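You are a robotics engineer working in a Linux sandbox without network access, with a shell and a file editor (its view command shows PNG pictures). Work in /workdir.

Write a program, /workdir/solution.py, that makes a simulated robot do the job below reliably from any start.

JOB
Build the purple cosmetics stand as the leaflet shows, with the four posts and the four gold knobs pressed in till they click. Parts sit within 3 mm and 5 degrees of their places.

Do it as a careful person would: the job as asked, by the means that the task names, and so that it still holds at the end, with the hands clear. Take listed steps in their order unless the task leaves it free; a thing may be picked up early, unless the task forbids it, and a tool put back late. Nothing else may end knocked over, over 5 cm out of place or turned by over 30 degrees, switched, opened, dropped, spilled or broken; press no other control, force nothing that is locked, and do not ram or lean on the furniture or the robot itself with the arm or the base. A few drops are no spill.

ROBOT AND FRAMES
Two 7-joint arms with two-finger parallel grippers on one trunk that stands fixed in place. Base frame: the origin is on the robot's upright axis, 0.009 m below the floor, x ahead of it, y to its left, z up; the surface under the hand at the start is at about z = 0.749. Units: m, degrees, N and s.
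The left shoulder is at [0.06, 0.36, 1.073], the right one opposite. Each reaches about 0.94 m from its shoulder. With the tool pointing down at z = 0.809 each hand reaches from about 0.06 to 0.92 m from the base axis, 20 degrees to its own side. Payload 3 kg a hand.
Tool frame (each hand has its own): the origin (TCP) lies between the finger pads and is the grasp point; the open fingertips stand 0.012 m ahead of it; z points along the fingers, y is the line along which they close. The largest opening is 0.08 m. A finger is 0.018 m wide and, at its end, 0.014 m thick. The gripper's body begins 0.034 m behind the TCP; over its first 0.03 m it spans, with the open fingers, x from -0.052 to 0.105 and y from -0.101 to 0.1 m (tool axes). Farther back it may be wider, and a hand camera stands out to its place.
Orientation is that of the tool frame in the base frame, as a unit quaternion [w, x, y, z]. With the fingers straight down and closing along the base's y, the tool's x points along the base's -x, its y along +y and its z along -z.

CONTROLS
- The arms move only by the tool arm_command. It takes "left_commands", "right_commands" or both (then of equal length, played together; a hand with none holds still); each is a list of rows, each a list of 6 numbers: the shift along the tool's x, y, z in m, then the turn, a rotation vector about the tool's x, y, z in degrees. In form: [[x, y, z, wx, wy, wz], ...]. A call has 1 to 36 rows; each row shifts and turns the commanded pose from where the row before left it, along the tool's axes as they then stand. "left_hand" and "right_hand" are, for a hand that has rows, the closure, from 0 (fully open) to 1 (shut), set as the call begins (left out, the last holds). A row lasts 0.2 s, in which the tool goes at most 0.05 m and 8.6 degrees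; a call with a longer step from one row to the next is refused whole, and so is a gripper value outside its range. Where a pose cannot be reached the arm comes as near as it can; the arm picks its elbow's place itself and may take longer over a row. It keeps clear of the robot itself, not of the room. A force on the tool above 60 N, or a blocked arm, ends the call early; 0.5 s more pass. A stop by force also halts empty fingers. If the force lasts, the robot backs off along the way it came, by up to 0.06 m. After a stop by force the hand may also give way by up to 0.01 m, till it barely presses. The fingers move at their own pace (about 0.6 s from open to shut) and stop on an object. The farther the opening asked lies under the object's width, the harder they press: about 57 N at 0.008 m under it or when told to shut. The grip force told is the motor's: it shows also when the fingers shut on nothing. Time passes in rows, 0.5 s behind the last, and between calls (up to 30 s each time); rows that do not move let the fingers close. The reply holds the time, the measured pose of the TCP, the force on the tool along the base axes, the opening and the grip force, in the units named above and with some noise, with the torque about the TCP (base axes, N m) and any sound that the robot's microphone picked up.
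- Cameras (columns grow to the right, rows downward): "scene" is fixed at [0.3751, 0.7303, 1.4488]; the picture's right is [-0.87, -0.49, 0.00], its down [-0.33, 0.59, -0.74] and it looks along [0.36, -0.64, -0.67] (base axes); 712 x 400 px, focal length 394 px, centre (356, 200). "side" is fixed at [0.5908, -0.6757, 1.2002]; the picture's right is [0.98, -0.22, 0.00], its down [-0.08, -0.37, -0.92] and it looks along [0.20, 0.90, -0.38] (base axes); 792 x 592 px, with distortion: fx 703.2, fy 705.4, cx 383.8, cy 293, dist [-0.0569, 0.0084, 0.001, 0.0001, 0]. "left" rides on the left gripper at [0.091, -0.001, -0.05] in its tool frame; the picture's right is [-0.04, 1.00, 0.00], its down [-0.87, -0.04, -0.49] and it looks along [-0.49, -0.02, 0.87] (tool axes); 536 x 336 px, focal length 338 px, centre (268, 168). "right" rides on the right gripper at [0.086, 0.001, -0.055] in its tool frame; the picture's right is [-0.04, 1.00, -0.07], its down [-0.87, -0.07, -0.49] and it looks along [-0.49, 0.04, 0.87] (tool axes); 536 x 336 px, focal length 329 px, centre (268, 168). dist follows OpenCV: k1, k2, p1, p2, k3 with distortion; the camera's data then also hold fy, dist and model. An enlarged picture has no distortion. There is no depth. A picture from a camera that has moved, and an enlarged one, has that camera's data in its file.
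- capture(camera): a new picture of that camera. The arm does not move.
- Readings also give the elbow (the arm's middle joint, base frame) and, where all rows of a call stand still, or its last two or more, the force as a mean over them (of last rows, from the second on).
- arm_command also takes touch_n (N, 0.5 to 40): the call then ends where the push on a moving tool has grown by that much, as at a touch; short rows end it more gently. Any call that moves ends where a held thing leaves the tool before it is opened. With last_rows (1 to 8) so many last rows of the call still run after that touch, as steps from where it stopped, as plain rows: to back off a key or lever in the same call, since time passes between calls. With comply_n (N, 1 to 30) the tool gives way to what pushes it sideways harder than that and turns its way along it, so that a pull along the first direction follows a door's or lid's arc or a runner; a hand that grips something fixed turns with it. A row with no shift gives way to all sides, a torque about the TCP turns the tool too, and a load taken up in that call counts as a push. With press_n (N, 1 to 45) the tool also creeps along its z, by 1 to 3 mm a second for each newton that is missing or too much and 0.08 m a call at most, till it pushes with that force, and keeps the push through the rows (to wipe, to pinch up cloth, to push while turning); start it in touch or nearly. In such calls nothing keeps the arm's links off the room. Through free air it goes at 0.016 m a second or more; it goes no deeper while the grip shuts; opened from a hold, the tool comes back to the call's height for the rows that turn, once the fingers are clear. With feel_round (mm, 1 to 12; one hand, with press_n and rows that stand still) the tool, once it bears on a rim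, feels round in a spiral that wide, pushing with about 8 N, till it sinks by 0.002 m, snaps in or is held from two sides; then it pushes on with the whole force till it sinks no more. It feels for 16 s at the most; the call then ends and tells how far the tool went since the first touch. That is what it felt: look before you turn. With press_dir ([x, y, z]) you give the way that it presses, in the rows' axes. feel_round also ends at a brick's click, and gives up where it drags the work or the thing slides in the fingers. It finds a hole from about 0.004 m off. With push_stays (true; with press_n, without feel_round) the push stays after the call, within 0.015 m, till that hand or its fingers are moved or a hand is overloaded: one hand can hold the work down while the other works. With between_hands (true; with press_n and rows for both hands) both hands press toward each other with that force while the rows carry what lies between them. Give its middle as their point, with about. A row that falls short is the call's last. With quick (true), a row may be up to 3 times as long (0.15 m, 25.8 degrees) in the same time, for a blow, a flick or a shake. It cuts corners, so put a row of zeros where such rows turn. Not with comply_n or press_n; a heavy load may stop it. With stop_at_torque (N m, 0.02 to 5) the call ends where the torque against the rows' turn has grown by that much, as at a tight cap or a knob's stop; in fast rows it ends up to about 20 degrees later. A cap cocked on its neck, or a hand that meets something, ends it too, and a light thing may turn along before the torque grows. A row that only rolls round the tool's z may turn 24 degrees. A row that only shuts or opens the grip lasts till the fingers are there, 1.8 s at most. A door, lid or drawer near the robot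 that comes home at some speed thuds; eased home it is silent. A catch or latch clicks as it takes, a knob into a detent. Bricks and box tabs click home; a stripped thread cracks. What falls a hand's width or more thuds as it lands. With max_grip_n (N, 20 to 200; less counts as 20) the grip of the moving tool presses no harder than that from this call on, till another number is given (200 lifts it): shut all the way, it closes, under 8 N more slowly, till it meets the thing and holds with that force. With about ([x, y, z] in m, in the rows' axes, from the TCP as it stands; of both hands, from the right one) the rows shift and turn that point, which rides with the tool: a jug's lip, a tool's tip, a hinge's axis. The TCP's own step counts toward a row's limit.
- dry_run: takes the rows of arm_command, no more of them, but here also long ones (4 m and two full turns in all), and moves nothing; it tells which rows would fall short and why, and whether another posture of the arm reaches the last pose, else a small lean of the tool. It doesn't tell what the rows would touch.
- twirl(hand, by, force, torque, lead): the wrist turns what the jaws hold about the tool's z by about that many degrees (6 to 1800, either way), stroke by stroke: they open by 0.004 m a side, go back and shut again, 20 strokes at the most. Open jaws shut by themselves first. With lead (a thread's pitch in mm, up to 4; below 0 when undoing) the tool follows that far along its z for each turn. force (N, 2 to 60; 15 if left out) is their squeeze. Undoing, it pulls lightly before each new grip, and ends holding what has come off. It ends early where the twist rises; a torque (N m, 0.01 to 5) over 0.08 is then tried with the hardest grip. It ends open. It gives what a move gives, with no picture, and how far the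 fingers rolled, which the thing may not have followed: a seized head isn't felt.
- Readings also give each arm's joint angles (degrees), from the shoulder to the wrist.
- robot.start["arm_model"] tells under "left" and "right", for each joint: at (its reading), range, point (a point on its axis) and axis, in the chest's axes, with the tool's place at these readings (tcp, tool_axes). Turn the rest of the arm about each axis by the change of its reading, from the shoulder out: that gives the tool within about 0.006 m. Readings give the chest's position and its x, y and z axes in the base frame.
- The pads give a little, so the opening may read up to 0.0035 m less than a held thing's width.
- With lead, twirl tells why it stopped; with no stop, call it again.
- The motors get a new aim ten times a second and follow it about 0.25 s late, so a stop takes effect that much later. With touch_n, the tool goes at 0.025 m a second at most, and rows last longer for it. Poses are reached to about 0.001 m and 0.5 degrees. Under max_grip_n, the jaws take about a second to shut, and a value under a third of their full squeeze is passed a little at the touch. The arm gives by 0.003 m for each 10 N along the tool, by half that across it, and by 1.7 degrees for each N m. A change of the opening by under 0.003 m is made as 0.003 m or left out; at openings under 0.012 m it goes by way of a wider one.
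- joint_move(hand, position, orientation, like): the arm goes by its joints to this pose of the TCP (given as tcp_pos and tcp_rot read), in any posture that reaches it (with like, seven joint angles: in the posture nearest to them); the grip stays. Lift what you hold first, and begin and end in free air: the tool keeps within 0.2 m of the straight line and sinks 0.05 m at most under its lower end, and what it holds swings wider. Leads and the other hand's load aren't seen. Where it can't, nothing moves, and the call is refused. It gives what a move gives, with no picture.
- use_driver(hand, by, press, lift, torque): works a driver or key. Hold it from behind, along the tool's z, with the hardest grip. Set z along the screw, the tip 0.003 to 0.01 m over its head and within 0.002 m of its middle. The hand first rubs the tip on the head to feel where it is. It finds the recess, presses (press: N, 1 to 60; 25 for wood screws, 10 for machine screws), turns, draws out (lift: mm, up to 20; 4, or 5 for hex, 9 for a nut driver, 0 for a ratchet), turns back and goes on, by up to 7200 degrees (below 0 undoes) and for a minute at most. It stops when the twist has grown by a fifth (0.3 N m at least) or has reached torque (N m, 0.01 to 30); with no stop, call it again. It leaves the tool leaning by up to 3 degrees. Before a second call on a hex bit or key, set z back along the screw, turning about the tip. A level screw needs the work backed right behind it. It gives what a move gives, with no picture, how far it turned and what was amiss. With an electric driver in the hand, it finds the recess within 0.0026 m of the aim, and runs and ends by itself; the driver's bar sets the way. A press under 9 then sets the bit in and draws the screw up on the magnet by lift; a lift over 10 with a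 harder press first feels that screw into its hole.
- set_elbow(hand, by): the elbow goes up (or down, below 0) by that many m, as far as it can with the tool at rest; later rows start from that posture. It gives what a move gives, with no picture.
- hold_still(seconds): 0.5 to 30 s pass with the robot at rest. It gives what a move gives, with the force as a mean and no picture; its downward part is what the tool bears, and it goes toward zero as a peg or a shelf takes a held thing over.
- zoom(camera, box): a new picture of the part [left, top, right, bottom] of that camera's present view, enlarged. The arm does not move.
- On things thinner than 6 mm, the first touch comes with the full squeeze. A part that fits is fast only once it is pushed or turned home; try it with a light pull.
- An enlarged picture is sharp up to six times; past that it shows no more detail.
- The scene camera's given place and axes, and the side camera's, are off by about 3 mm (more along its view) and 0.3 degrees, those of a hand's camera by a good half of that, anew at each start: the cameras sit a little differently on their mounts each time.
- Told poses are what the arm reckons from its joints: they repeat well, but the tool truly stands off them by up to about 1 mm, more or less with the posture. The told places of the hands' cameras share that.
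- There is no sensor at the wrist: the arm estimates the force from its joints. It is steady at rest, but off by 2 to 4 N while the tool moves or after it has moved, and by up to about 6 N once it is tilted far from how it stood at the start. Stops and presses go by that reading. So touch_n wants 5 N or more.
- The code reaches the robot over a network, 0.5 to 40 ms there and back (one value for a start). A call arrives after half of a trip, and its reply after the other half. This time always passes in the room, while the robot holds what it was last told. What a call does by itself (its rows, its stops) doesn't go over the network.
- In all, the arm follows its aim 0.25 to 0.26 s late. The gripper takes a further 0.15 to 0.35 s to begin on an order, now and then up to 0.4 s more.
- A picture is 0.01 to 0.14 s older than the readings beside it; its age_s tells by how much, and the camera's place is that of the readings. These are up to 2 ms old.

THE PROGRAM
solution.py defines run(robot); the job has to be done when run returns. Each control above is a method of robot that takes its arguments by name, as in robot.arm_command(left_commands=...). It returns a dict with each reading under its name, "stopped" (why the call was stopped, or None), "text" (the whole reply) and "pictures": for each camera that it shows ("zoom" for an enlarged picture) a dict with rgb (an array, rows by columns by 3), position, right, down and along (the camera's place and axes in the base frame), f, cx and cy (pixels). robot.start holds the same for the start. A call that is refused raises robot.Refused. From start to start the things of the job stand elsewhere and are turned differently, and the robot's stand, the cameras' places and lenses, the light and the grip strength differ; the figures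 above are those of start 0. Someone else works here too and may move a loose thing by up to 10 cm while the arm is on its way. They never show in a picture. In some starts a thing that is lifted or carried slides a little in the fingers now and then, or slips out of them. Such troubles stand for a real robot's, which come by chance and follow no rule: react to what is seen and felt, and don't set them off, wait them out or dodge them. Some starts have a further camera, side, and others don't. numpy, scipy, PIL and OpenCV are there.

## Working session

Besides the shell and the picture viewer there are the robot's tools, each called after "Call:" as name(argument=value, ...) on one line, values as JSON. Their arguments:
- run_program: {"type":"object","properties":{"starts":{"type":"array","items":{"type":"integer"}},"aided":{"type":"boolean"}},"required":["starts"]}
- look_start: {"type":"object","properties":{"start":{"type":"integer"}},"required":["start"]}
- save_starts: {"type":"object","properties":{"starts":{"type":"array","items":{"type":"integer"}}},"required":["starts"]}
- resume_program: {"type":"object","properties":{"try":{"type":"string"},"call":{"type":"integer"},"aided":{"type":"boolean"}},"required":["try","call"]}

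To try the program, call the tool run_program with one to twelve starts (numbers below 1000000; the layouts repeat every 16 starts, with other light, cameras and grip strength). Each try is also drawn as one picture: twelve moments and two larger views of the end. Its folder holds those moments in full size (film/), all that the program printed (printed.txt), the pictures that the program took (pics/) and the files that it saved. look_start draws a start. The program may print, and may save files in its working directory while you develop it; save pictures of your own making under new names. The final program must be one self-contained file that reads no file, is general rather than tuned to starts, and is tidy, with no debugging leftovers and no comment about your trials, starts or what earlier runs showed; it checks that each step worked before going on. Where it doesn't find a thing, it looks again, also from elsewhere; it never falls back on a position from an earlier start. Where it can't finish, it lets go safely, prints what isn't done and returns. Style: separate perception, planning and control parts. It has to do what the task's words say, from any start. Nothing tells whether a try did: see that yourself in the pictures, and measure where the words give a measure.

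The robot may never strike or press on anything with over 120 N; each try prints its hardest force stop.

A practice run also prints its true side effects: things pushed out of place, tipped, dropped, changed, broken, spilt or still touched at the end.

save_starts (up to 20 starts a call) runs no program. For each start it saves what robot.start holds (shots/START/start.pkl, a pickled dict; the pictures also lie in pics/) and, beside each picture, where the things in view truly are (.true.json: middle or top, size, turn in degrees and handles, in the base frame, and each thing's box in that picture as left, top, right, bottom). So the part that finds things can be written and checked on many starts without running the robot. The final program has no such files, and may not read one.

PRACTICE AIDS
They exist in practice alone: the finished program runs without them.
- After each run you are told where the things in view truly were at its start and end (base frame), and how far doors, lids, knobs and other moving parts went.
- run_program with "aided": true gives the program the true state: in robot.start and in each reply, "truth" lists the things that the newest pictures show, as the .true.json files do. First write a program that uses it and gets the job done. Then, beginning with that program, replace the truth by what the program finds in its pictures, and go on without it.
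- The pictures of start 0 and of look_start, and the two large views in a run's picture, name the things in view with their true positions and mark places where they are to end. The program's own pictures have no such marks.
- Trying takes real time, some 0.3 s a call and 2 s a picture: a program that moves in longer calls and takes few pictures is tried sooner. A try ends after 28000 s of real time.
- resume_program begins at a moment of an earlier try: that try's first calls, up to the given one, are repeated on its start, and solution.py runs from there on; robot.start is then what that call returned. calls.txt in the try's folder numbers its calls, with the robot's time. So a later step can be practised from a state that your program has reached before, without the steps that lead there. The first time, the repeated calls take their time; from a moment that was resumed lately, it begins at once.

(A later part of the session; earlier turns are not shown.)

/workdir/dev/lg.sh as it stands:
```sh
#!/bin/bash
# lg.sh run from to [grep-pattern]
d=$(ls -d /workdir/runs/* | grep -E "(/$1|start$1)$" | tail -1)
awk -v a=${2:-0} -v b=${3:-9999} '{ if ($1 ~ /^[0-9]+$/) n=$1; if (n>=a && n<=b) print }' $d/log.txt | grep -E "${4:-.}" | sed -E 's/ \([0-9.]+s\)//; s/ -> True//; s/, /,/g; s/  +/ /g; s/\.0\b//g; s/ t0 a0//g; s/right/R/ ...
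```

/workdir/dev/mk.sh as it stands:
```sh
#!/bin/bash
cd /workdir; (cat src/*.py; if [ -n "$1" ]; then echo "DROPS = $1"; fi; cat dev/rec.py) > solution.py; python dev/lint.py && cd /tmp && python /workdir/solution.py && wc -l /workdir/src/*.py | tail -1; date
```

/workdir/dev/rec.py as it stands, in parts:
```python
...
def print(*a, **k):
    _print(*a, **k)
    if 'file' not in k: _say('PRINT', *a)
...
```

```bash
cd /workdir && dev/mk.sh && cat dev/rec.py dev/ev.py dev/rs.py
```

```text
  2431 total
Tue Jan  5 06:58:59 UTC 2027


# ---------------------------------------------------------------- development recorder
import pickle as _pk, time as _tm, traceback as _tb
np.set_printoptions(precision=4, suppress=True, linewidth=200)
_LOG = open('log.txt', 'w'); _EV = []; _DEPTH = [0]; _B = []; _N = [0]; _PIC = {}
DROPS = globals().get('DROPS', {})
def _say(*a):
    print('%4d %6.1f' % (_N[0], _B[0].link.readings['t'] if _B else 0), '  ' * _DEPTH[0], *a, file=_LOG, flush=True)
def _desc(x):
    if isinstance(x, Fit): return 'Fit(q%.2f n%s %s)' % (x.quality, [len(e.local) for e in x.edges], _desc(x.body))
    if isinstance(x, Body): return '%s@%s t%.1f a%.1f' % (x.shape.name, (x.centre * 1000).round(1).tolist(), x.tilt / DEG, bearing(x.axis if x.shape.round else x.pose[:3, 0]) / DEG)
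    if isinstance(x, Arm): return x.side
    if isinstance(x, Drag): return 'Drag(%s op%.0f %s by %s)' % (x.arm.side, x.opening * 1000, _desc(x.start), (x.move * 1000).round().tolist())
    if isinstance(x, Transfer): return 'Transfer(c%.2f %s %s hold%s pitch%.0f op%.0f grasp %s goal %s seat %s)' % (x.cost, x.arm.side, _desc(x.part), (origin(x.hold.pose) * 1000).round(1).tolist(), lean_of(x.hold.pose) / DEG, x.hold.opening * 1000, _desc(x.grasp), (origin(x.goal.pose) * 1000).round().tolist(), x.goal.seat)
    if isinstance(x, Scene): return 'Scene(%s seated%s home%s\n' % (_desc(x.bottom), sorted(x.seated), sorted(x.home)) + ''.join(' ' * 24 + _desc(b) + '\n' for b in x.loose) + ' ' * 24 + ')'
    if isinstance(x, np.ndarray) and x.shape == (4, 4): return 'P%s l%.1f y%.1f' % ((origin(x) * 1000).round(1).tolist(), lean_of(x) / DEG, bearing(-x[:3, 0]) / DEG)
    if isinstance(x, list) and x and isinstance(x[0], Body) and x[0].shape is not RINGS and len(x) < 9 and x[0].shape.round: return ' '.join(str((b.centre * 1000).round().astype(int).tolist()) for b in x)
    if isinstance(x, (float, np.floating)): return '%.4f' % x
    if isinstance(x, (int, bool, str, np.bool_)) or x is None: return str(x)
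    return ''
def _pack(x):
    if isinstance(x, View):
        if id(x.rgb) not in _PIC: _PIC[id(x.rgb)] = (len(_PIC), x.rgb); cv2.imwrite('v%03d.png' % (len(_PIC) - 1), x.rgb[..., ::-1])
        return ('View', x.source, _PIC[id(x.rgb)][0], x.pose, x.f, x.middle, _pack(x.screens), x.cast)
    if isinstance(x, Shape): return ('Shape', x.name, round(x.boxes[1, 1, 0] * 2000) if x.name in ('hand', 'fingers') else 0)
    if isinstance(x, Body): return ('Body', _pack(x.shape), x.pose, x.scale)
    if isinstance(x, Scene): return ('Scene', _pack(x.board), _pack(x.bottom), _pack(x.loose), set(x.seated), set(x.home), _pack(x.leaflet))
    if isinstance(x, Goal): return ('Goal', x.pose, x.cost, x.seat)
    if isinstance(x, Arm): return ('Arm', x.side, x.pose, x.opening, _pack(x.load), x.mount)
    if isinstance(x, (list, tuple)): return [_pack(y) for y in x]
    return x
def _wrap(owner, name, keep=False, enter=False):
    f = owner[name] if isinstance(owner, dict) else getattr(owner, name)
    def g(*a, **k):
        tag = name
        if keep: _EV.append((name, _pack(a), {n: _pack(v) for n, v in k.items()})); tag = '#%d %s' % (len(_EV) - 1, name)
        args = ' '.join(filter(None, [_desc(x) for x in a if not isinstance(x, Scene)]))
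        if enter: _say(tag, args)
        _DEPTH[0] += 1; t0 = _tm.process_time()
        try: r = f(*a, **k)
        finally: _DEPTH[0] -= 1
        if not enter: _say(tag, args, '->', _desc(r), '(%.1fs)' % (_tm.process_time() - t0))
        elif _desc(r) not in ('', 'None'): _say('  ->', _desc(r))
        return r
    owner.__setitem__(name, g) if isinstance(owner, dict) else setattr(owner, name, g)
for _n in 'find_stand standing_posts fallen_posts likely_knobs track fit_in_hand fit_closely fit_on_seat plan_transfer plan_relay plan_drag building_sites find_board find_leaflet'.split():
    if _n in globals(): _wrap(globals(), _n, keep=True)
for _n in 'survey inspect fetch deliver set_down line_up insert check_seat press_home prepare_site drag put_aside let_go stand_clear'.split():
    if hasattr(Builder, _n): _wrap(Builder, _n, enter=True)
_wrap(Builder, 'travel'); _wrap(Arm, 'lower'); _wrap(Arm, 'press', enter=True); _wrap(Arm, 'feel_for_hole')
_refine = refine
def refine(*a, **k):
    import sys
    if sys._getframe(1).f_code.co_name not in ('check_seat', 'get_bearings', 'calibrate'): return _refine(*a, **k)
    _EV.append(('refine', _pack(a), {n: _pack(v) for n, v in k.items()})); r = _refine(*a, **k)
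    _say('#%d refine' % (len(_EV) - 1), _desc(r), 'off', ((r.body.centre - a[0].centre) * 1000).round(1), 'scale %.4f' % r.body.scale); return r
_call = Link.call
def _logged(self, name, **k):
    _N[0] += 1
    r = _call(self, name, **k)
    side = k.get('hand') or ('left' if 'left_commands' in k else 'right')
    extra = {a: (b[:70] if isinstance(b, str) else b) for a, b in r.items() if b is not None and (a in ('stopped', 'heard') or 'reach' in a or 'went' in a or 'clear' in a)}
    caller = [f.name for f in _tb.extract_stack()]
    if extra or 'press' in caller or 'max_grip_n' in k or name in ('set_elbow', 'joint_move'):
        R = self.readings
        _say('.', name, side, R[side + '_tcp_pos'], 'F', r.get(side + '_mean force', R[side + '_wrist_force']), 'w', R[side + '_gripper_width'], R[side + '_grasp_force'], R[side + '_joint angles'] if name != 'arm_command' else '', extra or '')
    return r
Link.call = _logged
_travel = Builder.travel; _COUNT = Counter()
def _dropping(self, arm, goal, *a, **k):
    if arm.load and id(self.transfer) not in _COUNT:
        _COUNT[id(self.transfer)] = self.transfer; name = arm.load.shape.name; _COUNT[name] += 1
        share = DROPS.get((name, _COUNT[name]))
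        if share is not None:
            w = arm.kinematics.way(np.array([arm.pose, goal]))
            _travel(self, arm, tool_pose(w[0] + share * (w[1] - w[0]))); _say('TEST DROP')
            arm.command([STILL] * 3, **{arm.side + '_hand': 0.5}); arm.grip()
    return _travel(self, arm, goal, *a, **k)
Builder.travel = _dropping
_print = print
def print(*a, **k):
    _print(*a, **k)
    if 'file' not in k: _say('PRINT', *a)
def _resumed(robot):
    d = _pk.loads(RESUME); now = dict(robot.start); robot.start = {**d['start'], **now}
    b = Builder(robot)
    def un(x):
        if isinstance(x, tuple) and x[0] == 'Body': return Body(next(v for v in globals().values() if isinstance(v, Shape) and v.name == x[1][1]), x[2], x[3])
        return [un(y) for y in x] if isinstance(x, list) else x
    for arm, packed in zip(b.arms, d['arms']):
        R = b.link.readings; b.link.readings = d['start']
        chest = shift(R['chest position']); chest[:3, :3] = np.transpose(R['chest axes'])
        arm.kinematics = Kinematics(R['arm_model'][arm.side], chest, arm.pose); b.link.readings = R
        arm.mount_error = inverse(arm.told_mount) @ packed[5]; arm.cast = d['casts'][arm.side]
    robot.start = d['start']
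    p = [un(y) for y in d['scene'][1:]]; b.scene = Scene(p[0], p[5], *p[1:5]); b.in_doubt = False; b.site_ready = True
    b.link.clicks = len(b.scene.home - {TOP_SEAT}); b.clicked = set(b.scene.home); b.confirmed = [p for p in b.scene.loose if p.shape is KNOB]
    exec(d['code'], globals(), {'b': b})
    return b
def run(robot):
    try:
        _B.append(_resumed(robot) if 'RESUME' in globals() else Builder(robot)); exec(globals().get('EXTRA', ''), globals(), {'b': _B[0]}); _B[0].build()
    finally:
        _pk.dump(dict(events=_EV, start={k: v for k, v in robot.start.items() if k != 'pictures'}), open('events.pkl', 'wb'))
        _say('cpu', _tm.process_time())
# unpack recorded events
from lib import *
import lib
class FakeLink:
    def __init__(s,start): s.readings=dict(start)
class Run:
    def __init__(s,run):
        c=[d for d in sorted(glob.glob('/workdir/runs/*')) if os.path.basename(d)==run or os.path.basename(d).endswith('start'+run)]
        s.dir=c[-1]; d=pickle.load(open(s.dir+'/events.pkl','rb')); s.events=d['events']; s.start=d['start']; s.pics={}; s.maps={}
    def un(s,x,memo):
        if isinstance(x,tuple) and x and isinstance(x[0],str):
            k=x[0]
            if k=='View':
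                if x[2] not in s.pics: s.pics[x[2]]=np.ascontiguousarray(cv2.imread(s.dir+'/v%03d.png'%x[2])[...,::-1])
                v=View(x[1],s.pics[x[2]],x[3],x[4],x[5],s.un(x[6],{}),x[7]); v.no=x[2]; return v
            if k=='Shape':
                if x[1] in('hand','fingers'): return hand_shape(x[2],x[1]=='hand')
                return next(v for v in S.__dict__.values() if isinstance(v,Shape) and v.name==x[1])
            if k=='Body':
                key=(x[1][1],x[2].tobytes())
                if key not in memo: memo[key]=Body(s.un(x[1],memo),x[2],x[3])
                return memo[key]
            if k=='Scene':
                p=[s.un(y,memo) for y in x[1:]]; return Scene(p[0],p[5] if len(p)>5 else s.leaflet(),*p[1:5])
            if k=='Goal': return Goal(*x[1:])
            if k=='Arm':
                a=Arm.__new__(Arm); a.side=x[1]; a.link=FakeLink(s.start)
                chest=shift(s.start['chest position']); chest[:3,:3]=np.transpose(s.start['chest axes'])
                a.kinematics=Kinematics(s.start['arm_model'][a.side],chest,a.pose)
                R=a.link.readings; R[a.side+'_tcp_pos']=origin(x[2]); R[a.side+'_tcp_rot']=np.roll(Rotation.from_matrix(x[2][:3,:3]).as_quat(),1); R[a.side+'_gripper_width']=x[3]
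                a.load=s.un(x[4],memo); a.told_mount=x[5]; a.mount_error=np.eye(4); a.cast=View.cast
                a.lens=View(a.side,np.zeros((336,536,3),np.uint8),np.eye(4),335.,np.array([267.5,167.5])); return a
        if isinstance(x,list): return [s.un(y,memo) for y in x]
        return x
    def __getitem__(s,n):
        name,a,k=s.events[n]; memo={}
        return s.un(a,memo)
    def leaflet(s):
        if not hasattr(s,'lf'):
            a=next(e for e in s.events if e[0]=='find_stand')[1]; s.lf=find_leaflet(s.un(a[0],{}),s.un(a[1][1],{}),[])
        return s.lf
    def kw(s,n): return {a:s.un(b,{}) for a,b in s.events[n][2].items()}
    def call(s,n): return getattr(S,s.events[n][0])(*s[n],**s.kw(n))
# simulate recorded scenes: rs.py run:event ...
from plansim import *
for a in sys.argv[1:]:
    run,n=a.split(':'); r=Run(run); arms,sc,*_=r[int(n)]; b=Sim(sc); b.site_ready=True; b.clicked=set(sc.seated); t=time.time()
    try: b.build()
    except KeyboardInterrupt: pass
    print(a,b.log,b.undone(),'%.0fs'%(time.time()-t))
```

Call:
run_program(starts=[11204])

```text
start 11204: the program ran to its end; ended at 1280 s after 610 calls; force stops 0; side effects: none; picture: runs/058_start11204/film.png
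truly, at the start (base frame, m): bottom shelf middle [0.631, 0.05, 0.776], turned -160.0 degrees; top shelf middle [0.706, 0.328, 0.776], turned 98.0 degrees; stand post middle [0.735, -0.073, 0.831], turned 63.0 degrees; stand post middle [0.831, -0.07, 0.831], turned 91.0 degrees; stand post middle [0.743, -0.131, 0.831], turned 139.0 degrees; stand post middle [0.822, -0.157, 0.831], turned -78.0 degrees; post knob middle [0.541, 0.179, 0.759], turned -118.0 degrees; post knob middle [0.674, -0.235, 0.759], turned -33.0 degrees; post knob middle [0.871, -0.255, 0.759], turned -111.0 degrees; post knob middle [0.641, -0.17, 0.772], turned -163.0 degrees; stand board middle [0.743, 0.074, 0.76], turned -85.0 degrees; perfume box middle [0.821, -0.518, 0.767], turned -114.0 degrees
truly, at the end (base frame, m): bottom shelf middle [0.682, 0.051, 0.776], turned 110.0 degrees; top shelf middle [0.682, 0.051, 0.891], turned -70.0 degrees; stand post middle [0.602, 0.116, 0.846], turned 114.0 degrees; stand post middle [0.701, 0.152, 0.846], turned 129.0 degrees; stand post middle [0.663, -0.051, 0.846], turned 151.0 degrees; stand post middle [0.762, -0.014, 0.846], turned -16.0 degrees; post knob middle [0.701, 0.152, 0.918], turned 150.0 degrees; post knob middle [0.602, 0.116, 0.918], turned 4.0 degrees; post knob middle [0.762, -0.014, 0.918], turned -41.0 degrees; post knob middle [0.663, -0.051, 0.918], turned -147.0 degrees
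Setback: the post slipped out of the right hand.
Setback: the knob slipped out of the left hand.
Setback: the left hand did not get hold of the knob.
Setback: the knob slipped out of the left hand.
The stand is built.
```

```bash
cd /workdir && ls runs/057_start11204/pics | tail -40; ls runs/057_start11204/film; W=220 dev/lg.sh 058_start11204 0 700 'PRINT|plan_|inspect|fallen' | head -60; cat dev/plansim.py dev/dropsim.py
```

```text
300_left.json
300_left.png
302_right.json
302_right.png
304_left.json
304_left.png
306_right.json
306_right.png
307_right.json
307_right.png
309_left.json
309_left.png
311_right.json
311_right.png
313_left.json
313_left.png
314_right.json
314_right.png
316_left.json
316_left.png
318_right.json
318_right.png
320_left.json
320_left.png
321_left.json
321_left.png
322_right.json
322_right.png
325_left.json
325_left.png
327_right.json
327_right.png
328_left.json
328_left.png
329_right.json
329_right.png
331_left.json
331_left.png
334_right.json
334_right.png
00_0s.png
01_36s.png
02_75s.png
03_111s.png
04_140s.png
05_193s.png
06_262s.png
07_325s.png
08_409s.png
09_582s.png
10_791s.png
11_944s.png
 43 121.5 inspect knob@[641.5,-170.2,772.7]
 47 135.5 inspect knob@[871.4,-254.5,759.5]
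 51 145.3 inspect knob@[673.8,-234.7,759.5]
 54 152 inspect knob@[545.7,180.5,759.5]
 58 161.4 #14 plan_transfer bottom shelf@[631.7,49.4,776.5] t0 a19.7 -> Transfer(c3.46 R bottom shelf@[631.7,49.4,776.5] t0 a19.7 hold[0,0,23] pitch0 op20 grasp P[631.7,49.4,784.4] l0 y109.7 goal [682,49,761] seat None)
 96 243.3 #23 plan_transfer post@[742.8,-130.9,831.2] -> Transfer(c0.00 R post@[742.8,-130.9,831.2] hold[0,0,118.5] pitch0 op26 grasp P[742.8,-130.9,879.9] l0 y60 goal [662,-52,777] seat 3)
 130 294.6 #31 plan_transfer post@[735.4,-72.6,831.2] -> Transfer(c0.01 R post@[735.4,-72.6,831.2] hold[0,0,118.5] pitch0 op26 grasp P[735.4,-72.6,879.9] l0 y37.5 goal [602,114,777] seat 2)
 166 351.1 #39 plan_transfer post@[822.4,-156,831.2] -> Transfer(c0.10 R post@[822.4,-156,831.2] hold[0,0,118.5] pitch15 op26 grasp P[822.4,-156,879.9] l15 y52.5 goal [761,-15,777] seat 0)
 177 370.3 PRINT Setback: the post slipped out of the R hand.
 188 394.4 #46 plan_transfer post@[821.1,-156.1,831.2] -> Transfer(c0.16 R post@[821.1,-156.1,831.2] hold[0,0,118.5] pitch15 op26 grasp P[821.1,-156.1,879.9] l15 y7.5 goal [761,-15,777] seat 0)
 223 452.3 #54 plan_transfer post@[830.9,-69.1,831.2] -> Transfer(c0.38 R post@[830.9,-69.1,831.2] hold[0,0,118.5] pitch15 op26 grasp P[830.9,-69.1,879.9] l15 y15 goal [701,151,777] seat 1)
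 261 512.7 #62 plan_transfer top shelf@[705.8,327.4,776.5] t0 a98.1 -> Transfer(c0.22 L top shelf@[705.8,327.4,776.5] t0 a98.1 hold[0,0,23] pitch0 op20 grasp P[705.8,327.4,784.4] l0 y8.1 goal [682,51,877] seat 4)
 299 585.5 #70 plan_transfer knob@[540.3,179.5,760] t150.8 a-178.3 -> None
 299 585.5 #72 plan_transfer knob@[540.3,179.5,760] t150.8 a-178.3 -> Transfer(c0.76 R knob@[540.3,179.5,760] t150.8 a-178.3 hold[0,0,3] pitch135 op37 grasp P[544.4,179.6,767.3] l16.4 y176.2 goal [546,180,770] seat None)
 299 585.5 #73 plan_transfer knob@[540.3,179.5,760] t150.8 a-178.3 -> Transfer(c6.98 L knob@[540.3,179.5,760] t150.8 a-178.3 hold[-8.5,0,3] pitch120 op37 grasp P[537.6,176.2,771.1] l34.2 y-165.2 goal [624,283,772] seat N
 299 585.5 #71 plan_relay knob@[540.3,179.5,760] t150.8 a-178.3 -> Transfer(c6.98 L knob@[540.3,179.5,760] t150.8 a-178.3 hold[-8.5,0,3] pitch120 op37 grasp P[537.6,176.2,771.1] l34.2 y-165.2 goal [624,283,772] seat None
 315 649.6 PRINT Setback: the knob slipped out of the L hand.
 327 680.6 inspect knob@[598.6,254.7,772.7]
 331 692.7 #80 plan_transfer knob@[599.8,251.3,772.1] t89.7 a-89.3 -> None
 331 692.7 #82 plan_transfer knob@[599.8,251.3,772.1] t89.7 a-89.3 -> Transfer(c1.15 L knob@[599.8,251.3,772.1] t89.7 a-89.3 hold[-6,0,13] pitch75 op37 grasp P[599.8,249.6,778.1] l14.7 y-89.3 goal [600,263,772] seat None
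 331 692.7 #83 plan_transfer knob@[599.8,251.3,772.1] t89.7 a-89.3 -> Transfer(c5.46 L knob@[599.8,251.3,772.1] t89.7 a-89.3 hold[-6,0,13] pitch75 op37 grasp P[599.8,249.6,778.1] l14.7 y-89.3 goal [612,266,772] seat None
 331 692.7 #81 plan_relay knob@[599.8,251.3,772.1] t89.7 a-89.3 -> Transfer(c5.46 L knob@[599.8,251.3,772.1] t89.7 a-89.3 hold[-6,0,13] pitch75 op37 grasp P[599.8,249.6,778.1] l14.7 y-89.3 goal [612,266,772] seat None)
 342 743.4 PRINT Setback: the L hand did not get hold of the knob.
 351 767 inspect knob@[645.7,193.1,772.7]
 355 779.1 #90 plan_transfer knob@[646.1,191.9,772.1] t89.7 a-37 -> None
 355 779.1 #92 plan_transfer knob@[646.1,191.9,772.1] t89.7 a-37 -> Transfer(c7.87 R knob@[646.1,191.9,772.1] t89.7 a-37 hold[-8.5,0,3] pitch120 op37 grasp P[639.5,196.9,780.5] l30.3 y-37 goal [637,199,772] seat None)
 355 779.1 #93 plan_transfer knob@[646.1,191.9,772.1] t89.7 a-37 -> Transfer(c10.62 L knob@[646.1,191.9,772.1] t89.7 a-37 hold[-8.5,0,3] pitch120 op37 grasp P[639.5,196.9,780.5] l30.3 y-37 goal [622,283,772] seat None)
 355 779.1 #91 plan_relay knob@[646.1,191.9,772.1] t89.7 a-37 -> Transfer(c10.62 L knob@[646.1,191.9,772.1] t89.7 a-37 hold[-8.5,0,3] pitch120 op37 grasp P[639.5,196.9,780.5] l30.3 y-37 goal [622,283,772] seat None)
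 372 841 PRINT Setback: the knob slipped out of the L hand.
 381 862.1 inspect knob@[627.4,224,772.7]
 385 874.5 #100 plan_transfer knob@[628.3,221.6,771.6] t89.8 a-60.5 -> None
 385 874.5 #102 plan_transfer knob@[628.3,221.6,771.6] t89.8 a-60.5 -> Transfer(c1.08 L knob@[628.3,221.6,771.6] t89.8 a-60.5 hold[-8.5,0,13] pitch90 op37 grasp P[630,220.7,780] l7.5 y-60.5 goal [623,231,772] seat None)
 385 874.5 #103 plan_transfer knob@[628.3,221.6,771.6] t89.8 a-60.5 -> Transfer(c5.76 L knob@[628.3,221.6,771.6] t89.8 a-60.5 hold[-8.5,0,13] pitch90 op37 grasp P[630,220.7,780] l7.5 y-60.5 goal [618,262,772] seat None)
 385 874.5 #101 plan_relay knob@[628.3,221.6,771.6] t89.8 a-60.5 -> Transfer(c5.76 L knob@[628.3,221.6,771.6] t89.8 a-60.5 hold[-8.5,0,13] pitch90 op37 grasp P[630,220.7,780] l7.5 y-60.5 goal [618,262,772] seat None)
 429 992.6 inspect knob@[618.4,270.3,772.7]
 433 1004.4 #112 plan_transfer knob@[618.9,272.5,772.3] t89.5 a59.8 -> Transfer(c1.77 L knob@[618.9,272.5,772.3] t89.5 a59.8 hold[-6,0,16] pitch60 op37 grasp P[621.2,276.5,778.3] l29.5 y59.8 goal [701,152,907] seat 6)
 481 1080.5 #122 plan_transfer knob@[641.5,-170.3,772.7] -> Transfer(c0.25 R knob@[641.5,-170.3,772.7] hold[0,0,16] pitch15 op37 grasp P[641.5,-170.3,777.4] l15 y60 goal [662,-50,907] seat 8)
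 528 1152.5 #130 plan_transfer knob@[674.2,-234.9,759.5] -> Transfer(c0.35 R knob@[674.2,-234.9,759.5] hold[0,0,16] pitch0 op37 grasp P[674.2,-234.9,764.2] l0 y52.5 goal [602,115,907] seat 7)
 566 1210.6 #138 plan_transfer knob@[871.8,-254.7,759.5] -> Transfer(c0.51 R knob@[871.8,-254.7,759.5] hold[0,0,16] pitch15 op37 grasp P[871.8,-254.7,764.2] l15 y7.5 goal [761,-13,907] seat 5)
 610 1279.7 PRINT The stand is built.
# planning-only simulation on random layouts: plansim.py seed_from seed_to [-v]
import sys,time,types; sys.path.insert(0,'/workdir/dev')
from ev import *
R=Run('026_start7'); V='-v' in sys.argv
def layout(seed):
    g=np.random.default_rng(seed); u=g.uniform; sc=u(.94,1.04); y=u(-.23,.12)
    board=Body(BOARD,shift([u(.70,.78),y,u(.732,.75)])@turn(Z,(-90+55*y+u(-4,4))*DEG),sc)
    def put(shape,x,y,yaw=0):
        p=apply(board.pose,np.array([x,y,0])*MM); p[2]=ground(board,p) if shape.round else top_of(board); return Body(shape,shift(p)@turn(Z,yaw),sc)
    rings=replace(board,shape=RINGS); B=[]
    def add(f,gap):
        for _ in range(999):
            b=f(); flat=b.skin*(1,1,0)+(top_of(board)+.003)*Z
            if all(o.distance(flat).min()>gap for o in B) and rings.distance(flat).min()>0.001 and (not b.shape.round or abs(inset(board,b.centre)+.004)>.009): B.append(b); return
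    add(lambda:put(BOTTOM,u(-35,35),u(-110,20),u(0,7)),0); add(lambda:put(TOP,u(-290,-190),u(-60,30),u(0,7)),.004)
    for x,y in product((160,230),(0,80)): add(lambda:put(POST,x*sc+u(-33,33),y*sc+u(-33,33)),.004)
    for _ in range(4): add(lambda:put(KNOB,*([u(-120,250),u(-180,-80)] if u()<.4 else [u(200,375),u(-170,170)])),.004)
    yaw=u(-8,8)*DEG; leaflet=Body(LEAFLET,board.pose@shift([u(-.05,.08),max(u(.17,.24),.165*sc+.21*abs(yaw)),0])@turn(Z,yaw)@LEAFLET_STANCE)
    return Scene(board,leaflet,B[0],B[1:])
def pushed(part,d):
    if part.shape is KNOB and d.opening==0:
        n=np.cross(part.axis,Z); c=n@d.move; return part.moved(shift((d.move-n*c)*(1-.5*norm(n))+n*np.clip(c/2,-.012,.012)))
    if part.shape is KNOB: return part.moved(shift(d.move))
    sg=np.sign((origin(d.start)-part.centre)@part.axis); a=part.axis*sg; end=part.centre+.06*a+.8*d.move; a2=unit(end-(part.centre-.03*a))
    return part.moved(shift(end-.06*a2-part.centre)@about(part.centre,turn(swing(a,a2))))
class Sim(Builder):
    def __init__(s,scene):
        s.link=types.SimpleNamespace(clicks=8); s.arms=R[44][0]; s.scene=scene; s.in_doubt=False; s.confirmed=[]; s.log=[]
        s.transfer=s.site=s.aim=None; s.site_ready=False; s.clicked=set(); s.silent_presses=Counter()
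        for a in s.arms:
            def setpose(p,a=a): a.link.readings[a.side+'_tcp_pos']=origin(p); a.link.readings[a.side+'_tcp_rot']=np.roll(Rotation.from_matrix(p[:3,:3]).as_quat(),1)
            def width(w,a=a): a.link.readings[a.side+'_gripper_width']=w
            def open_to(w,a=a,width=width): a.load=None; width(w)
            def press(*x): s.link.clicks+=1
            a.play=lambda poses,setpose=setpose,**k:setpose(poses[-1]); setpose(a.kinematics.parking); a.open_to=open_to; a.press=press; a.force=lambda:np.zeros(3)
            a.grip=lambda width=width:width(s.next.hold.width)
    def unwind(s,arm): pass
    def survey(s): s.in_doubt=False
    def picture(s,arm,focus=None):
        o=s.other(arm); v=arm.sight(arm.pose); return replace(v,screens=v.screens+[hand(o.pose,o.opening)])
    def fetch(s,t):
        s.next=t; s.log.append('%s%s%s:%.1f/l%d'%(t.arm.side[0].upper(),t.part.shape.name[0],'' if t.goal.seat is not None else '*',t.cost,lean_of(t.grasp)/DEG+.5)+('w' if not t.part.shape.round and norm(origin(t.hold.pose)[:2])>0 else '')); super().fetch(t)
    def sight_load(s,arm,goal): return motion_between(arm.load.moved(arm.pose),goal.pose)@arm.pose
    def check_seat(s,arm,seat): pass
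    def drag(s,d):
        s.next=types.SimpleNamespace(hold=types.SimpleNamespace(width=d.opening)); super().drag(d); sc=s.scene; s.log.append('nudge%s/l%d/%dmm'%('K' if d.opening>.03 else 'S' if d.opening>FORK else 'P' if d.opening else 'R',lean_of(d.start)/DEG+.5,norm(d.move)*1000+.5))
        if not FORK<d.opening<.03: part=min(sc.loose,key=lambda b:b.distance(origin(d.start))+(not b.shape.round)); sc.loose.remove(part); sc.loose.append(pushed(part,d))
        else: sc.bottom=sc.bottom.moved(shift(d.move))
    def attempt(s,action,*a):
        s.aim=None
        try: action(*a); return True
        except Setback as e:
            s.log.append('<%s>'%e); s.in_doubt=True; s.shun_aim()
            if sum(l[0]=='<' for l in s.log)>=3 or 'no hand' in str(e): raise KeyboardInterrupt
    def stand_clear(s): pass
S.track=lambda body,*a,**k:types.SimpleNamespace(quality=1,body=body); S.print=lambda *a:None
if __name__=='__main__':
  for seed in range(int(sys.argv[1]),int(sys.argv[2])):
    sc=layout(seed); b=Sim(sc); t=time.time()
    try: b.build()
    except KeyboardInterrupt: pass
    odd=[l for l in b.log if V or l[0] in '<n' or '*' in l or 'w' in l or float(l.split(':')[1].split('/')[0])>2.5]
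    print(seed,'FAIL' if b.undone() else 'ok','%ds'%(time.time()-t),' '.join(odd),[(p.shape.name[0],(sc.board.local(p.centre)[:2]*sc.board.scale*1000).round().astype(int).tolist(),round(norm((p.centre-b.nearest(p).kinematics.shoulder)[:2]),3)) for p in [sc.bottom]+sc.loose if p and p.shape.name in ('bottom shelf',b.undone()[0])] if b.undone() else '',flush=True)
# planning-only simulation of dropped parts: dropsim.py from to [kinds]
from plansim import *
def dropped(seed,kind):
    g=np.random.default_rng(seed+1000); u=g.uniform; sc=layout(seed); b=Sim(sc); b.site_ready=True
    sites=building_sites(b.arms,sc); sc.bottom=replace(sc.bottom,pose=sites[0].pose)
    sc.loose=[p for p in sc.loose if p.shape is not KNOB or sc.bottom.distance(p.centre)>.04]
    if kind=='p':
        k=g.integers(0,4); sc.seated=set(g.permutation(4)[:k].tolist()); posts=[p for p in sc.loose if p.shape is POST]
        for p in posts: sc.loose.remove(p)
        sc.seated=set(g.permutation(4)[:3].tolist()); shape=POST; tilt=90
    else:
        sc.seated=set(range(5))|set((5+g.permutation(4)[:3]).tolist()); sc.loose=[]; shape=KNOB; tilt=g.choice([0,90,90,90,90,150.5,180])
    sc.home=set(sc.seated); b.clicked=set(sc.seated); s=sc.board.scale
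    while True:
        body=Body(shape,turn(Z,u(0,7))@turn(Y,tilt*DEG),s); body=body.moved(shift(-body.centre*(1,1,0)-Z*body.at(shape.surface(1.3*MM))[:,2].min()))
        if kind=='t': p=sc.seat(4).at(np.array([u(-80,80),u(-45,45),4.3])*MM)
        else:
            p=sc.bottom.centre+heading(u(0,7))*u(.08,.2) if u()<.6 else sc.board.at(np.array([u(0,380),u(-230,170),0])*MM)
            p[2]=ground(sc.board,p)
        body=body.moved(shift(p)); obs=sc.bodies()+[sc.board]; pts=lambda b:b.at(shape.surface(2.5*MM))+.0004*Z
        free=lambda b:all(o.distance(pts(b)).min()>0 for o in obs) and sc.board.local(pts(b))[:,1].max()<.165 and (kind=='t' or ground(sc.board,b.centre)==p[2])
        if not free(body) or (kind!='t' and np.all(np.abs(sc.bottom.local(body.centre)[:2])<(.096,.058))): continue
        w=heading(bearing(body.axis)+np.pi/2 if tilt==90 else u(0,7))
        if w@(sc.bottom.centre-body.centre)<0 and kind!='t' and u()<.7: w=-w
        for _ in range(int(u(0,120))):
            if not free(body.moved(shift(w*MM))): break
            body=body.moved(shift(w*MM))
        sc.loose.append(squared(body,sc.board)); return b,sc.loose[-1]
if __name__=='__main__':
  for seed in range(int(sys.argv[1]),int(sys.argv[2])):
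    for kind in sys.argv[3]:
        b,p=dropped(seed,kind); sc=b.scene; t=time.time(); n=len(b.undone())
        info='t%d gap%.0f board%s r%.2f'%(p.tilt/DEG+.5,1000*sc.bottom.distance(p.skin).min(),(sc.board.local(p.centre)[:2]*1000).round().astype(int).tolist(),norm((p.centre-b.nearest(p).kinematics.shoulder)[:2]))+(' in%s'%(sc.bottom.local(p.centre)[:2]*1000).round() if kind=='t' else '')
        try:
            for _ in range(16):
                if len(b.undone())==n: b.attempt(b.step)
        except KeyboardInterrupt: pass
        print(seed,kind,'FAIL' if len(b.undone())==n else 'ok','%ds'%(time.time()-t),info,' '.join(b.log),flush=True)
```

```bash
cd /workdir/runs/057_start11204 && ls pics | grep -v json | tr '\n' ' ' | tail -c 1800; echo; python - <<'E'
import cv2,glob,numpy as np
fs=sorted(glob.glob('pics/*zoom*.png'))[-6:]
print(fs)
ims=[cv2.resize(cv2.imread(f),(500,400)) for f in fs]
cv2.imwrite('/tmp/m.png',np.vstack([np.hstack(ims[:3]),np.hstack(ims[3:])]))
E
```

```text
000_left.png 000_right.png 000_scene.png 000_side.png 001_left.png 002_right.png 004_right.png 007_left.png 009_left.png 012_right.png 016_zoom.png 020_zoom.png 023_zoom.png 027_zoom.png 033_zoom.png 037_zoom.png 041_zoom.png 045_zoom.png 048_right.png 050_left.png 053_right.png 056_left.png 059_zoom.png 063_zoom.png 064_zoom.png 067_zoom.png 068_zoom.png 071_zoom.png 073_zoom.png 077_zoom.png 084_zoom.png 095_zoom.png 098_zoom.png 103_zoom.png 105_zoom.png 114_right.png 117_left.png 119_right.png 121_left.png 125_zoom.png 136_zoom.png 138_zoom.png 142_zoom.png 143_zoom.png 155_zoom.png 156_zoom.png 161_zoom.png 172_zoom.png 174_zoom.png 180_zoom.png 181_zoom.png 192_zoom.png 193_zoom.png 197_zoom.png 210_right.png 212_left.png 215_left.png 217_right.png 220_zoom.png 223_zoom.png 227_zoom.png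 237_zoom.png 240_zoom.png 245_zoom.png 246_zoom.png 258_zoom.png 259_zoom.png 264_right.png 267_left.png 269_right.png 271_left.png 272_left.png 274_right.png 276_left.png 278_right.png 279_right.png 281_left.png 283_right.png 285_left.png 286_right.png 288_left.png 290_right.png 292_left.png 293_left.png 295_right.png 297_left.png 299_right.png 300_left.png 302_right.png 304_left.png 306_right.png 307_right.png 309_left.png 311_right.png 313_left.png 314_right.png 316_left.png 318_right.png 320_left.png 321_left.png 322_right.png 325_left.png 327_right.png 328_left.png 329_right.png 331_left.png 334_right.png 
['pics/237_zoom.png', 'pics/240_zoom.png', 'pics/245_zoom.png', 'pics/246_zoom.png', 'pics/258_zoom.png', 'pics/259_zoom.png']
```

View /tmp/m.png

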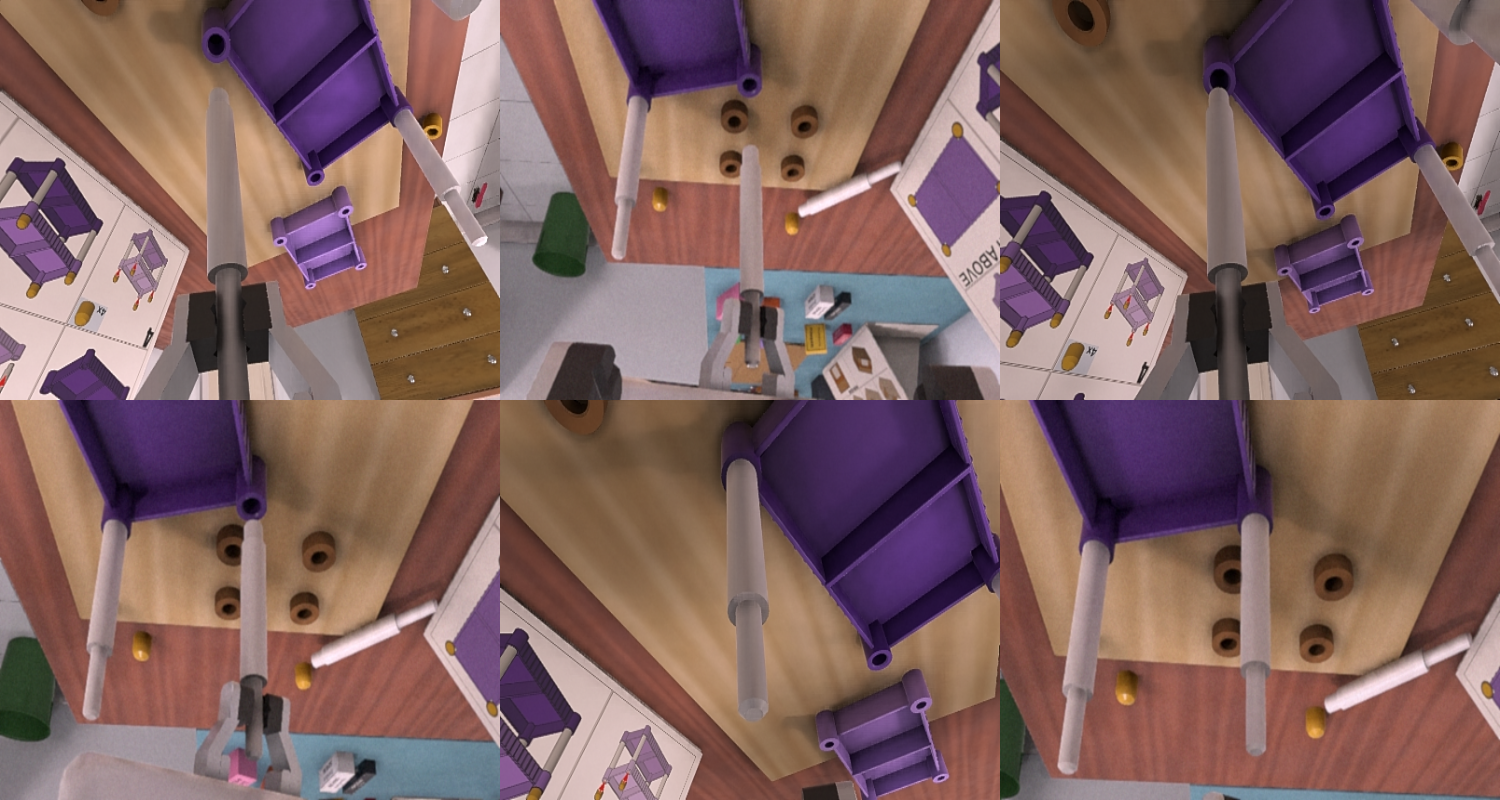

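```bash
cd /workdir && cat runs/057_start11204/pics/220_zoom.json; echo; cat src/d_motion.py; grep -n "def picture" -A22 src/f_control.py; grep -n "def fit_closely" -A22 src/*.py; grep -n "def terrain_of" -A14 src/*.py
```

```text
{"position": [0.7818, -0.3847, 1.0792], "right": [-0.8672, 0.4981, -0.0023], "down": [0.3255, 0.5703, 0.7542], "along": [0.377, 0.6533, -0.6567], "f": 848.0, "cx": 258.6, "cy": 310.9, "age_s": 0.122}


# ======================================================================================================
# Planning: reach, clearance and paths
# ======================================================================================================

DOWN = np.diag([-1.0, 1, -1, 1])        # fingers straight down, closing along y
AT_TOOL = np.eye(4)                     # the tool's pose in its own frame
ELBOW_UP = np.array([0, 20, 0, 100, 0, 60, 0]) * DEG
# Joint angles within which the arm keeps its elbow up, and those where it is also far from any singular posture.
WORKING_RANGE = np.array([(-99, 99), (-69, 99), (-99, 99), (29, 169), (-119, 119), (-8, 169), (-360, 360)]) * DEG
EASY_RANGE = np.array([(-60, 60), (-30, 60), (-60, 60), (72, 130), (-80, 80), (44, 130), (-360, 360)]) * DEG
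TRAVEL_MARGIN = 0.024       # beside and under a travelling hand
SLIDE_MARGIN = {POST: 0.032, KNOB: 0.008, BOTTOM: 0.02, TOP: 0.02}      # more under a load, which may slide down
ARM_MARGIN = 0.02           # between the two arms
LIMB_RADIUS = 0.06          # of the balls that stand for the forearm


def tool_pose(way):
    """The pose for way = (x, y, z, lean as a rotation vector, yaw)."""
    return shift(way[..., :3]) @ turn(way[..., 3:6]) @ turn(Z, way[..., 6]) @ DOWN


def lean_of(pose):
    return np.arccos(np.clip(-pose[..., 2, 2], -1, 1))


class Kinematics:
    """One arm, with its elbow up."""

    def __init__(self, model, chest, tool):
        self.points = apply(chest, model["point"])
        self.axes = unit(np.array(model["axis"]) @ chest[:3, :3].T)
        self.readings, self.limits, self.tool = np.radians(model["at"]), np.radians(model["range"]), tool
        self.wrist_sense = -np.sign(self.axes[6] @ tool[:3, 2])
        self.shoulder = self.points[0]
        self.parking = shift(self.shoulder + (0.42, 0.2 * np.sign(self.shoulder[1]), 0.05)) @ DOWN
        self.other_parked = self.envelope(self.parking[None])[0] * (1, -1, 1, 1, 1)
        self.shunned = []       # tool poses with which a step has failed

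    def easy_yaw(self, position):
        """The yaw at which the last joint is in the middle of its range."""
        return bearing(position - self.shoulder) + self.wrist_sense * self.limits[6].mean()

    def way(self, pose):
        """The inverse of tool_pose, with the yaw that the wrist can take."""
        lean = swing(-Z, pose[..., :3, 2])
        easy = self.easy_yaw(origin(pose))
        yaw = easy + wrap(bearing(-(turn(-lean) @ pose)[..., :3, 0]) - easy)
        return np.concatenate([origin(pose), lean, yaw[..., None]], -1)

    def forward(self, joints):
        """For rows of joint angles: the tool's poses, and the joints' points and axes."""
        motion, points, axes = np.tile(np.eye(4), (len(joints), 1, 1)), [], []
        for point, axis, angle in zip(self.points, self.axes, (joints - self.readings).T):
            points.append(motion[:, :3, :3] @ point + origin(motion))
            axes.append(motion[:, :3, :3] @ axis)
            motion = motion @ about(point, turn(axis, angle))
        return motion @ self.tool, np.stack(points, 1), np.stack(axes, 1)

    def solve(self, poses):
        """Joint angles for the poses, and whether the poses are met."""
        azimuth = bearing(origin(poses) - self.shoulder)
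        joints = np.tile(ELBOW_UP, (len(poses), 1))
        joints[:, 0] = azimuth * np.sign(self.axes[0, 2])
        joints[:, 6] = (self.way(poses)[:, 6] - azimuth) * self.wrist_sense
        for _ in range(12):
            tool, points, axes = self.forward(joints)
            error = np.hstack([origin(poses) - origin(tool), 0.3 * rotvec(poses @ inverse(tool))])
            if norm(error).max() < 0.2 * MM:
                break
            rates = np.concatenate([np.cross(axes, origin(tool)[:, None] - points), 0.3 * axes], -1)
            rates[:, 2] = 0
            step = rates @ np.linalg.solve(np.swapaxes(rates, 1, 2) @ rates + 1e-4 * np.eye(6), error[..., None])
            joints += step[..., 0] / np.maximum(1, np.abs(step).max(1) / 0.5)
        return joints, norm(error) < MM

    def strain(self, poses, spare=4 * DEG):
        """How awkward each pose is: 0 where it is easy, inf where a joint would have less than this angle to spare."""
        def room(ranges, from_limits):
            low, high = np.clip(ranges, self.limits[:, :1] + from_limits, self.limits[:, 1:] - from_limits).T
            return np.minimum(joints - low, high - joints).min(1)

        joints, met = self.solve(poses)
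        beyond = np.maximum(0, -room(EASY_RANGE, 42 * DEG) / (30 * DEG))
        return np.where(met & (room(WORKING_RANGE, 5 * DEG) > spare), beyond ** 2 * np.maximum(1, beyond), np.inf)

    def limb(self, poses):
        """Per pose, the centres of balls that cover the forearm from the elbow on; it widens toward the wrist."""
        _, points, axes = self.forward(self.solve(poses)[0])
        elbow, wrist, across = points[:, None, 3], points[:, None, 4], axes[:, None, 5]
        along, aside = grid(np.linspace(0, 1, 7), [-0.07, 0, 0.07]).T[..., None]
        return elbow + along * (wrist - elbow) + aside * along ** 2 * across

    def envelope(self, poses):
        """Per pose, the space of the forearm and the hand, and that which they need to rise to parking height.

        It is given as upright capsules: (x, y, z) of the lower end, radius, length.
        """
        limb = self.limb(poses)
        on_hand = np.array([(0, 0, -260, 60), (0, 0, -205, 70), (0, 0, -140, 60), (0, 70, -80, 62), (0, -70, -80, 62),
                            (0, 0, -80, 62), (0, 0, -20, 50), (95, 0, -62, 40)]) * MM
        radii = np.concatenate([np.full(limb.shape[1], LIMB_RADIUS), on_hand[:, 3]])
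        lengths = np.maximum(0, origin(self.parking - poses)[:, 2:])
        return np.dstack([np.hstack([limb, apply(poses, on_hand[:, :3])]), *np.broadcast_arrays(radii, lengths)])


def gap_between(envelopes, other):
    """For each envelope, its least distance from the other one."""
    apart = envelopes[..., None, :3] - other[:, :3]
    apart[..., 2] -= np.clip(apart[..., 2], -envelopes[..., None, 4], other[:, 4])
    return (norm(apart) - envelopes[..., None, 3] - other[:, 3]).min((-1, -2))


class Terrain:
    """The height of all that is on the table, as a map. What is clear of it can also rise straight up."""
    CELL, CORNER, CELLS = 2 * MM, np.array([0.1, -1.0]), (600, 1000)

    def __init__(self, height):
        self.height = np.broadcast_to(height, self.CELLS).astype(np.float32)
        self.widened = {}

    @classmethod
    def places(cls):
        return (grid(*map(range, cls.CELLS), [0]) * cls.CELL + (*cls.CORNER, 0)).reshape(*cls.CELLS, 3)

    @classmethod
    def cells(cls, points):
        return tuple(np.clip(np.rint((points[..., k] - cls.CORNER[k]) / cls.CELL).astype(int), 0, cls.CELLS[k] - 1)
                     for k in (0, 1))

    def with_bodies(self, bodies):
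        terrain = Terrain(self.height)
        for body in bodies:
            points = body.at(body.shape.surface(1.3 * MM))
            np.maximum.at(terrain.height, self.cells(points), points[:, 2].astype(np.float32))
        return terrain

    def headroom(self, points, margin):
        """How high each set of points is over the highest thing within a margin around it."""
        if margin not in self.widened:
            steps = span(margin + self.CELL / 2, self.CELL)
            disc = np.hypot(*np.meshgrid(steps, steps)) <= margin + self.CELL / 2
            self.widened[margin] = cv2.dilate(self.height, disc.astype(np.uint8))
        return (points[..., 2] - self.widened[margin][self.cells(points)]).min(-1)


def terrain_of(scene, *without):
    """The scene as a terrain. The next tables, far beyond the board's ends, count as crowded."""
    places = Terrain.places()
    beyond = np.abs(scene.board.local(places)[..., 0]) * scene.board.scale > 0.54
    return Terrain(ground(scene.board, places) + 0.275 * beyond).with_bodies(scene.bodies(*without))


def limb_underside(kinematics, poses):
    """Per pose, points on the underside of the forearm."""
    around, down = grid(range(0, 360, 30), [0, 30, 55, 80]).T * DEG
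    underside = LIMB_RADIUS * (heading(around) * np.cos(down)[:, None] - np.sin(down)[:, None] * Z)
    return (kinematics.limb(poses)[:, :, None] + underside).reshape(len(poses), -1, 3)


def limb_room(kinematics, poses, terrain):
    """How high the forearm is over the terrain for each pose."""
    return terrain.headroom(limb_underside(kinematics, poses), 14 * MM)


def lift_needed(kinematics, poses, opening, load, terrain, margin=TRAVEL_MARGIN):
    """How far over each pose the tool has to be to travel, with this margin to the sides."""
    rooms = [limb_room(kinematics, poses, terrain), terrain.headroom(apply(poses, hand(AT_TOOL, opening).skin), margin)]
    if load:
        rooms.append(terrain.headroom(apply(poses, load.skin), margin) - SLIDE_MARGIN[load.shape])
    return np.maximum(0, TRAVEL_MARGIN - np.min(rooms, 0))


def rising_strain(kinematics, poses, opening, load, terrain):
    """How awkward it is to rise from each pose till the tool is free to travel."""
    lifts = lift_needed(kinematics, poses, opening, load, terrain)[:, None] + 0.01
    return kinematics.strain(shift(lifts * Z) @ poses, spare=2 * DEG)


def route(arm, goal, terrain, other_arm):
    """Ways (see tool_pose) from straight over the tool to straight over the goal, or None if there are none.

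    They may begin out of the working range or too near the other arm, but do not lead there.
    """
    kinematics, start = arm.kinematics, arm.pose
    first, last = kinematics.way(start), kinematics.way(goal)
    length = norm((last - first)[:3]) + 0.13 * norm((last - first)[3:])
    share = np.linspace(0, 1, 4 + int(length / 0.01))[:, None]
    if gap_between(kinematics.envelope(goal[None]), other_arm)[0] < ARM_MARGIN:
        return None
    for margin in (TRAVEL_MARGIN, 0.008):
        options = []
        for bend in square(0.14, 0.07) * min(1, length / 0.3):
            ways = first + share * (last - first)
            ways[:, :3] += 4 * share * (1 - share) * bend
            needed = ways[:, 2] + lift_needed(kinematics, tool_pose(ways), arm.opening, arm.load, terrain, margin)
            hill = np.minimum(np.maximum.accumulate(needed), np.maximum.accumulate(needed[::-1])[::-1])
            ways[:, 2] = ndimage.uniform_filter1d(ndimage.maximum_filter1d(hill, 5), 5, mode="nearest")
            options.append((ways[:, 2].max() + 0.4 * norm(bend), ways))
        for _, ways in sorted(options, key=lambda option: option[0]):
            poses = tool_pose(ways)
            strain = kinematics.strain(poses, spare=0)
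            strain = strain[np.isfinite(strain).argmax():]
            if strain.max() < max(strain[0], strain[-1], 1.2) + 1:
                gaps = gap_between(kinematics.envelope(np.concatenate([[start], poses])), other_arm)
                if np.all(gaps > np.minimum(np.maximum.accumulate(gaps), ARM_MARGIN) - 0.005):
                    return ways
    return None
83:    def picture(self, focus=None):
84-        """A new view: all that the camera covers, or enlarged to the focus points."""
85-        sight = self.sight(self.pose)
86-        if focus is None:
87-            picture = self.link.call("capture", camera=self.side)["pictures"][self.side]
88-        else:
89-            size = np.array(sight.rgb.shape[1::-1])
90-            pixels = np.clip(sight.project(focus), 0, size)
91-            half = size / 2 * np.clip(np.max(np.ptp(pixels, axis=0) / size), 1 / 6, 1)
92-            middle = np.clip((pixels.min(0) + pixels.max(0)) / 2, half, size - half)
93-            box = np.rint([middle - half, middle + half]).astype(int).ravel().tolist()
94-            picture = self.link.call("zoom", camera=self.side, box=box)["pictures"]["zoom"]
95-        return replace(self.view_from(picture), screens=sight.screens)
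96-
97-    # -- moves
98-
99-    def command(self, rows, **options):
100-        """Plays rows. Returns why they were stopped, or None."""
101-        rows = np.asarray(rows, float).tolist()
102-        stopped = self.link.call("arm_command", **{f"{self.side}_commands": rows}, **options)["stopped"]
103-        self.check_load(stopped)
104-        return stopped
105-
src/c_find.py:295:def fit_closely(part, views, board, others):
src/c_find.py-296-    """Fits a loose post or knob in close views, whichever way round it lies."""
src/c_find.py-297-    def merit(fit):
src/c_find.py-298-        strayed = ramp(norm(fit.body.centre - part.centre), 0.014, 0.022) if part.shape is KNOB else 0
src/c_find.py-299-        return fit.quality + 0.15 * rests(fit.body, board, others) - 0.1 * strayed
src/c_find.py-300-
src/c_find.py-301-    guesses = (knob_guesses if part.shape is KNOB else post_guesses)(part, views, others)
src/c_find.py-302-    return max((refine(body, views, freedom(), 0.003, others) for body in guesses), key=merit)
src/c_find.py-303-
src/c_find.py-304-
src/c_find.py-305-def seen_in_depth(points, views, others):
src/c_find.py-306-    """Whether two of the views show a good share of the points from well apart."""
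src/c_find.py-307-    rays = [unit(view.eye - points.mean(0)) for view in views if view.shows(points, others).mean() > 0.25]
src/c_find.py-308-    return any(norm(a - b) > 0.45 for a, b in product(rays, rays))
src/c_find.py-309-
src/c_find.py-310-
src/c_find.py-311-def has_colour(body, views, others, share=0.5):
src/c_find.py-312-    """Whether more than this share of what the views show of a body has the body's colour."""
src/c_find.py-313-    inner, colour = body.centre + 0.6 * (body.skin - body.centre), body.shape.colour
src/c_find.py-314-    values = [sample(view.likeness(colour), view.project(inner[view.shows(inner, others)])) for view in views]
src/c_find.py-315-    return np.mean(np.concatenate(values + [[0]]) > 0.3) > share
src/c_find.py-316-
src/c_find.py-317-
src/d_motion.py:148:def terrain_of(scene, *without):
src/d_motion.py-149-    """The scene as a terrain. The next tables, far beyond the board's ends, count as crowded."""
src/d_motion.py-150-    places = Terrain.places()
src/d_motion.py-151-    beyond = np.abs(scene.board.local(places)[..., 0]) * scene.board.scale > 0.54
src/d_motion.py-152-    return Terrain(ground(scene.board, places) + 0.275 * beyond).with_bodies(scene.bodies(*without))
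src/d_motion.py-153-
src/d_motion.py-154-
src/d_motion.py-155-def limb_underside(kinematics, poses):
src/d_motion.py-156-    """Per pose, points on the underside of the forearm."""
src/d_motion.py-157-    around, down = grid(range(0, 360, 30), [0, 30, 55, 80]).T * DEG
src/d_motion.py-158-    underside = LIMB_RADIUS * (heading(around) * np.cos(down)[:, None] - np.sin(down)[:, None] * Z)
src/d_motion.py-159-    return (kinematics.limb(poses)[:, :, None] + underside).reshape(len(poses), -1, 3)
src/d_motion.py-160-
src/d_motion.py-161-
src/d_motion.py-162-def limb_room(kinematics, poses, terrain):
```

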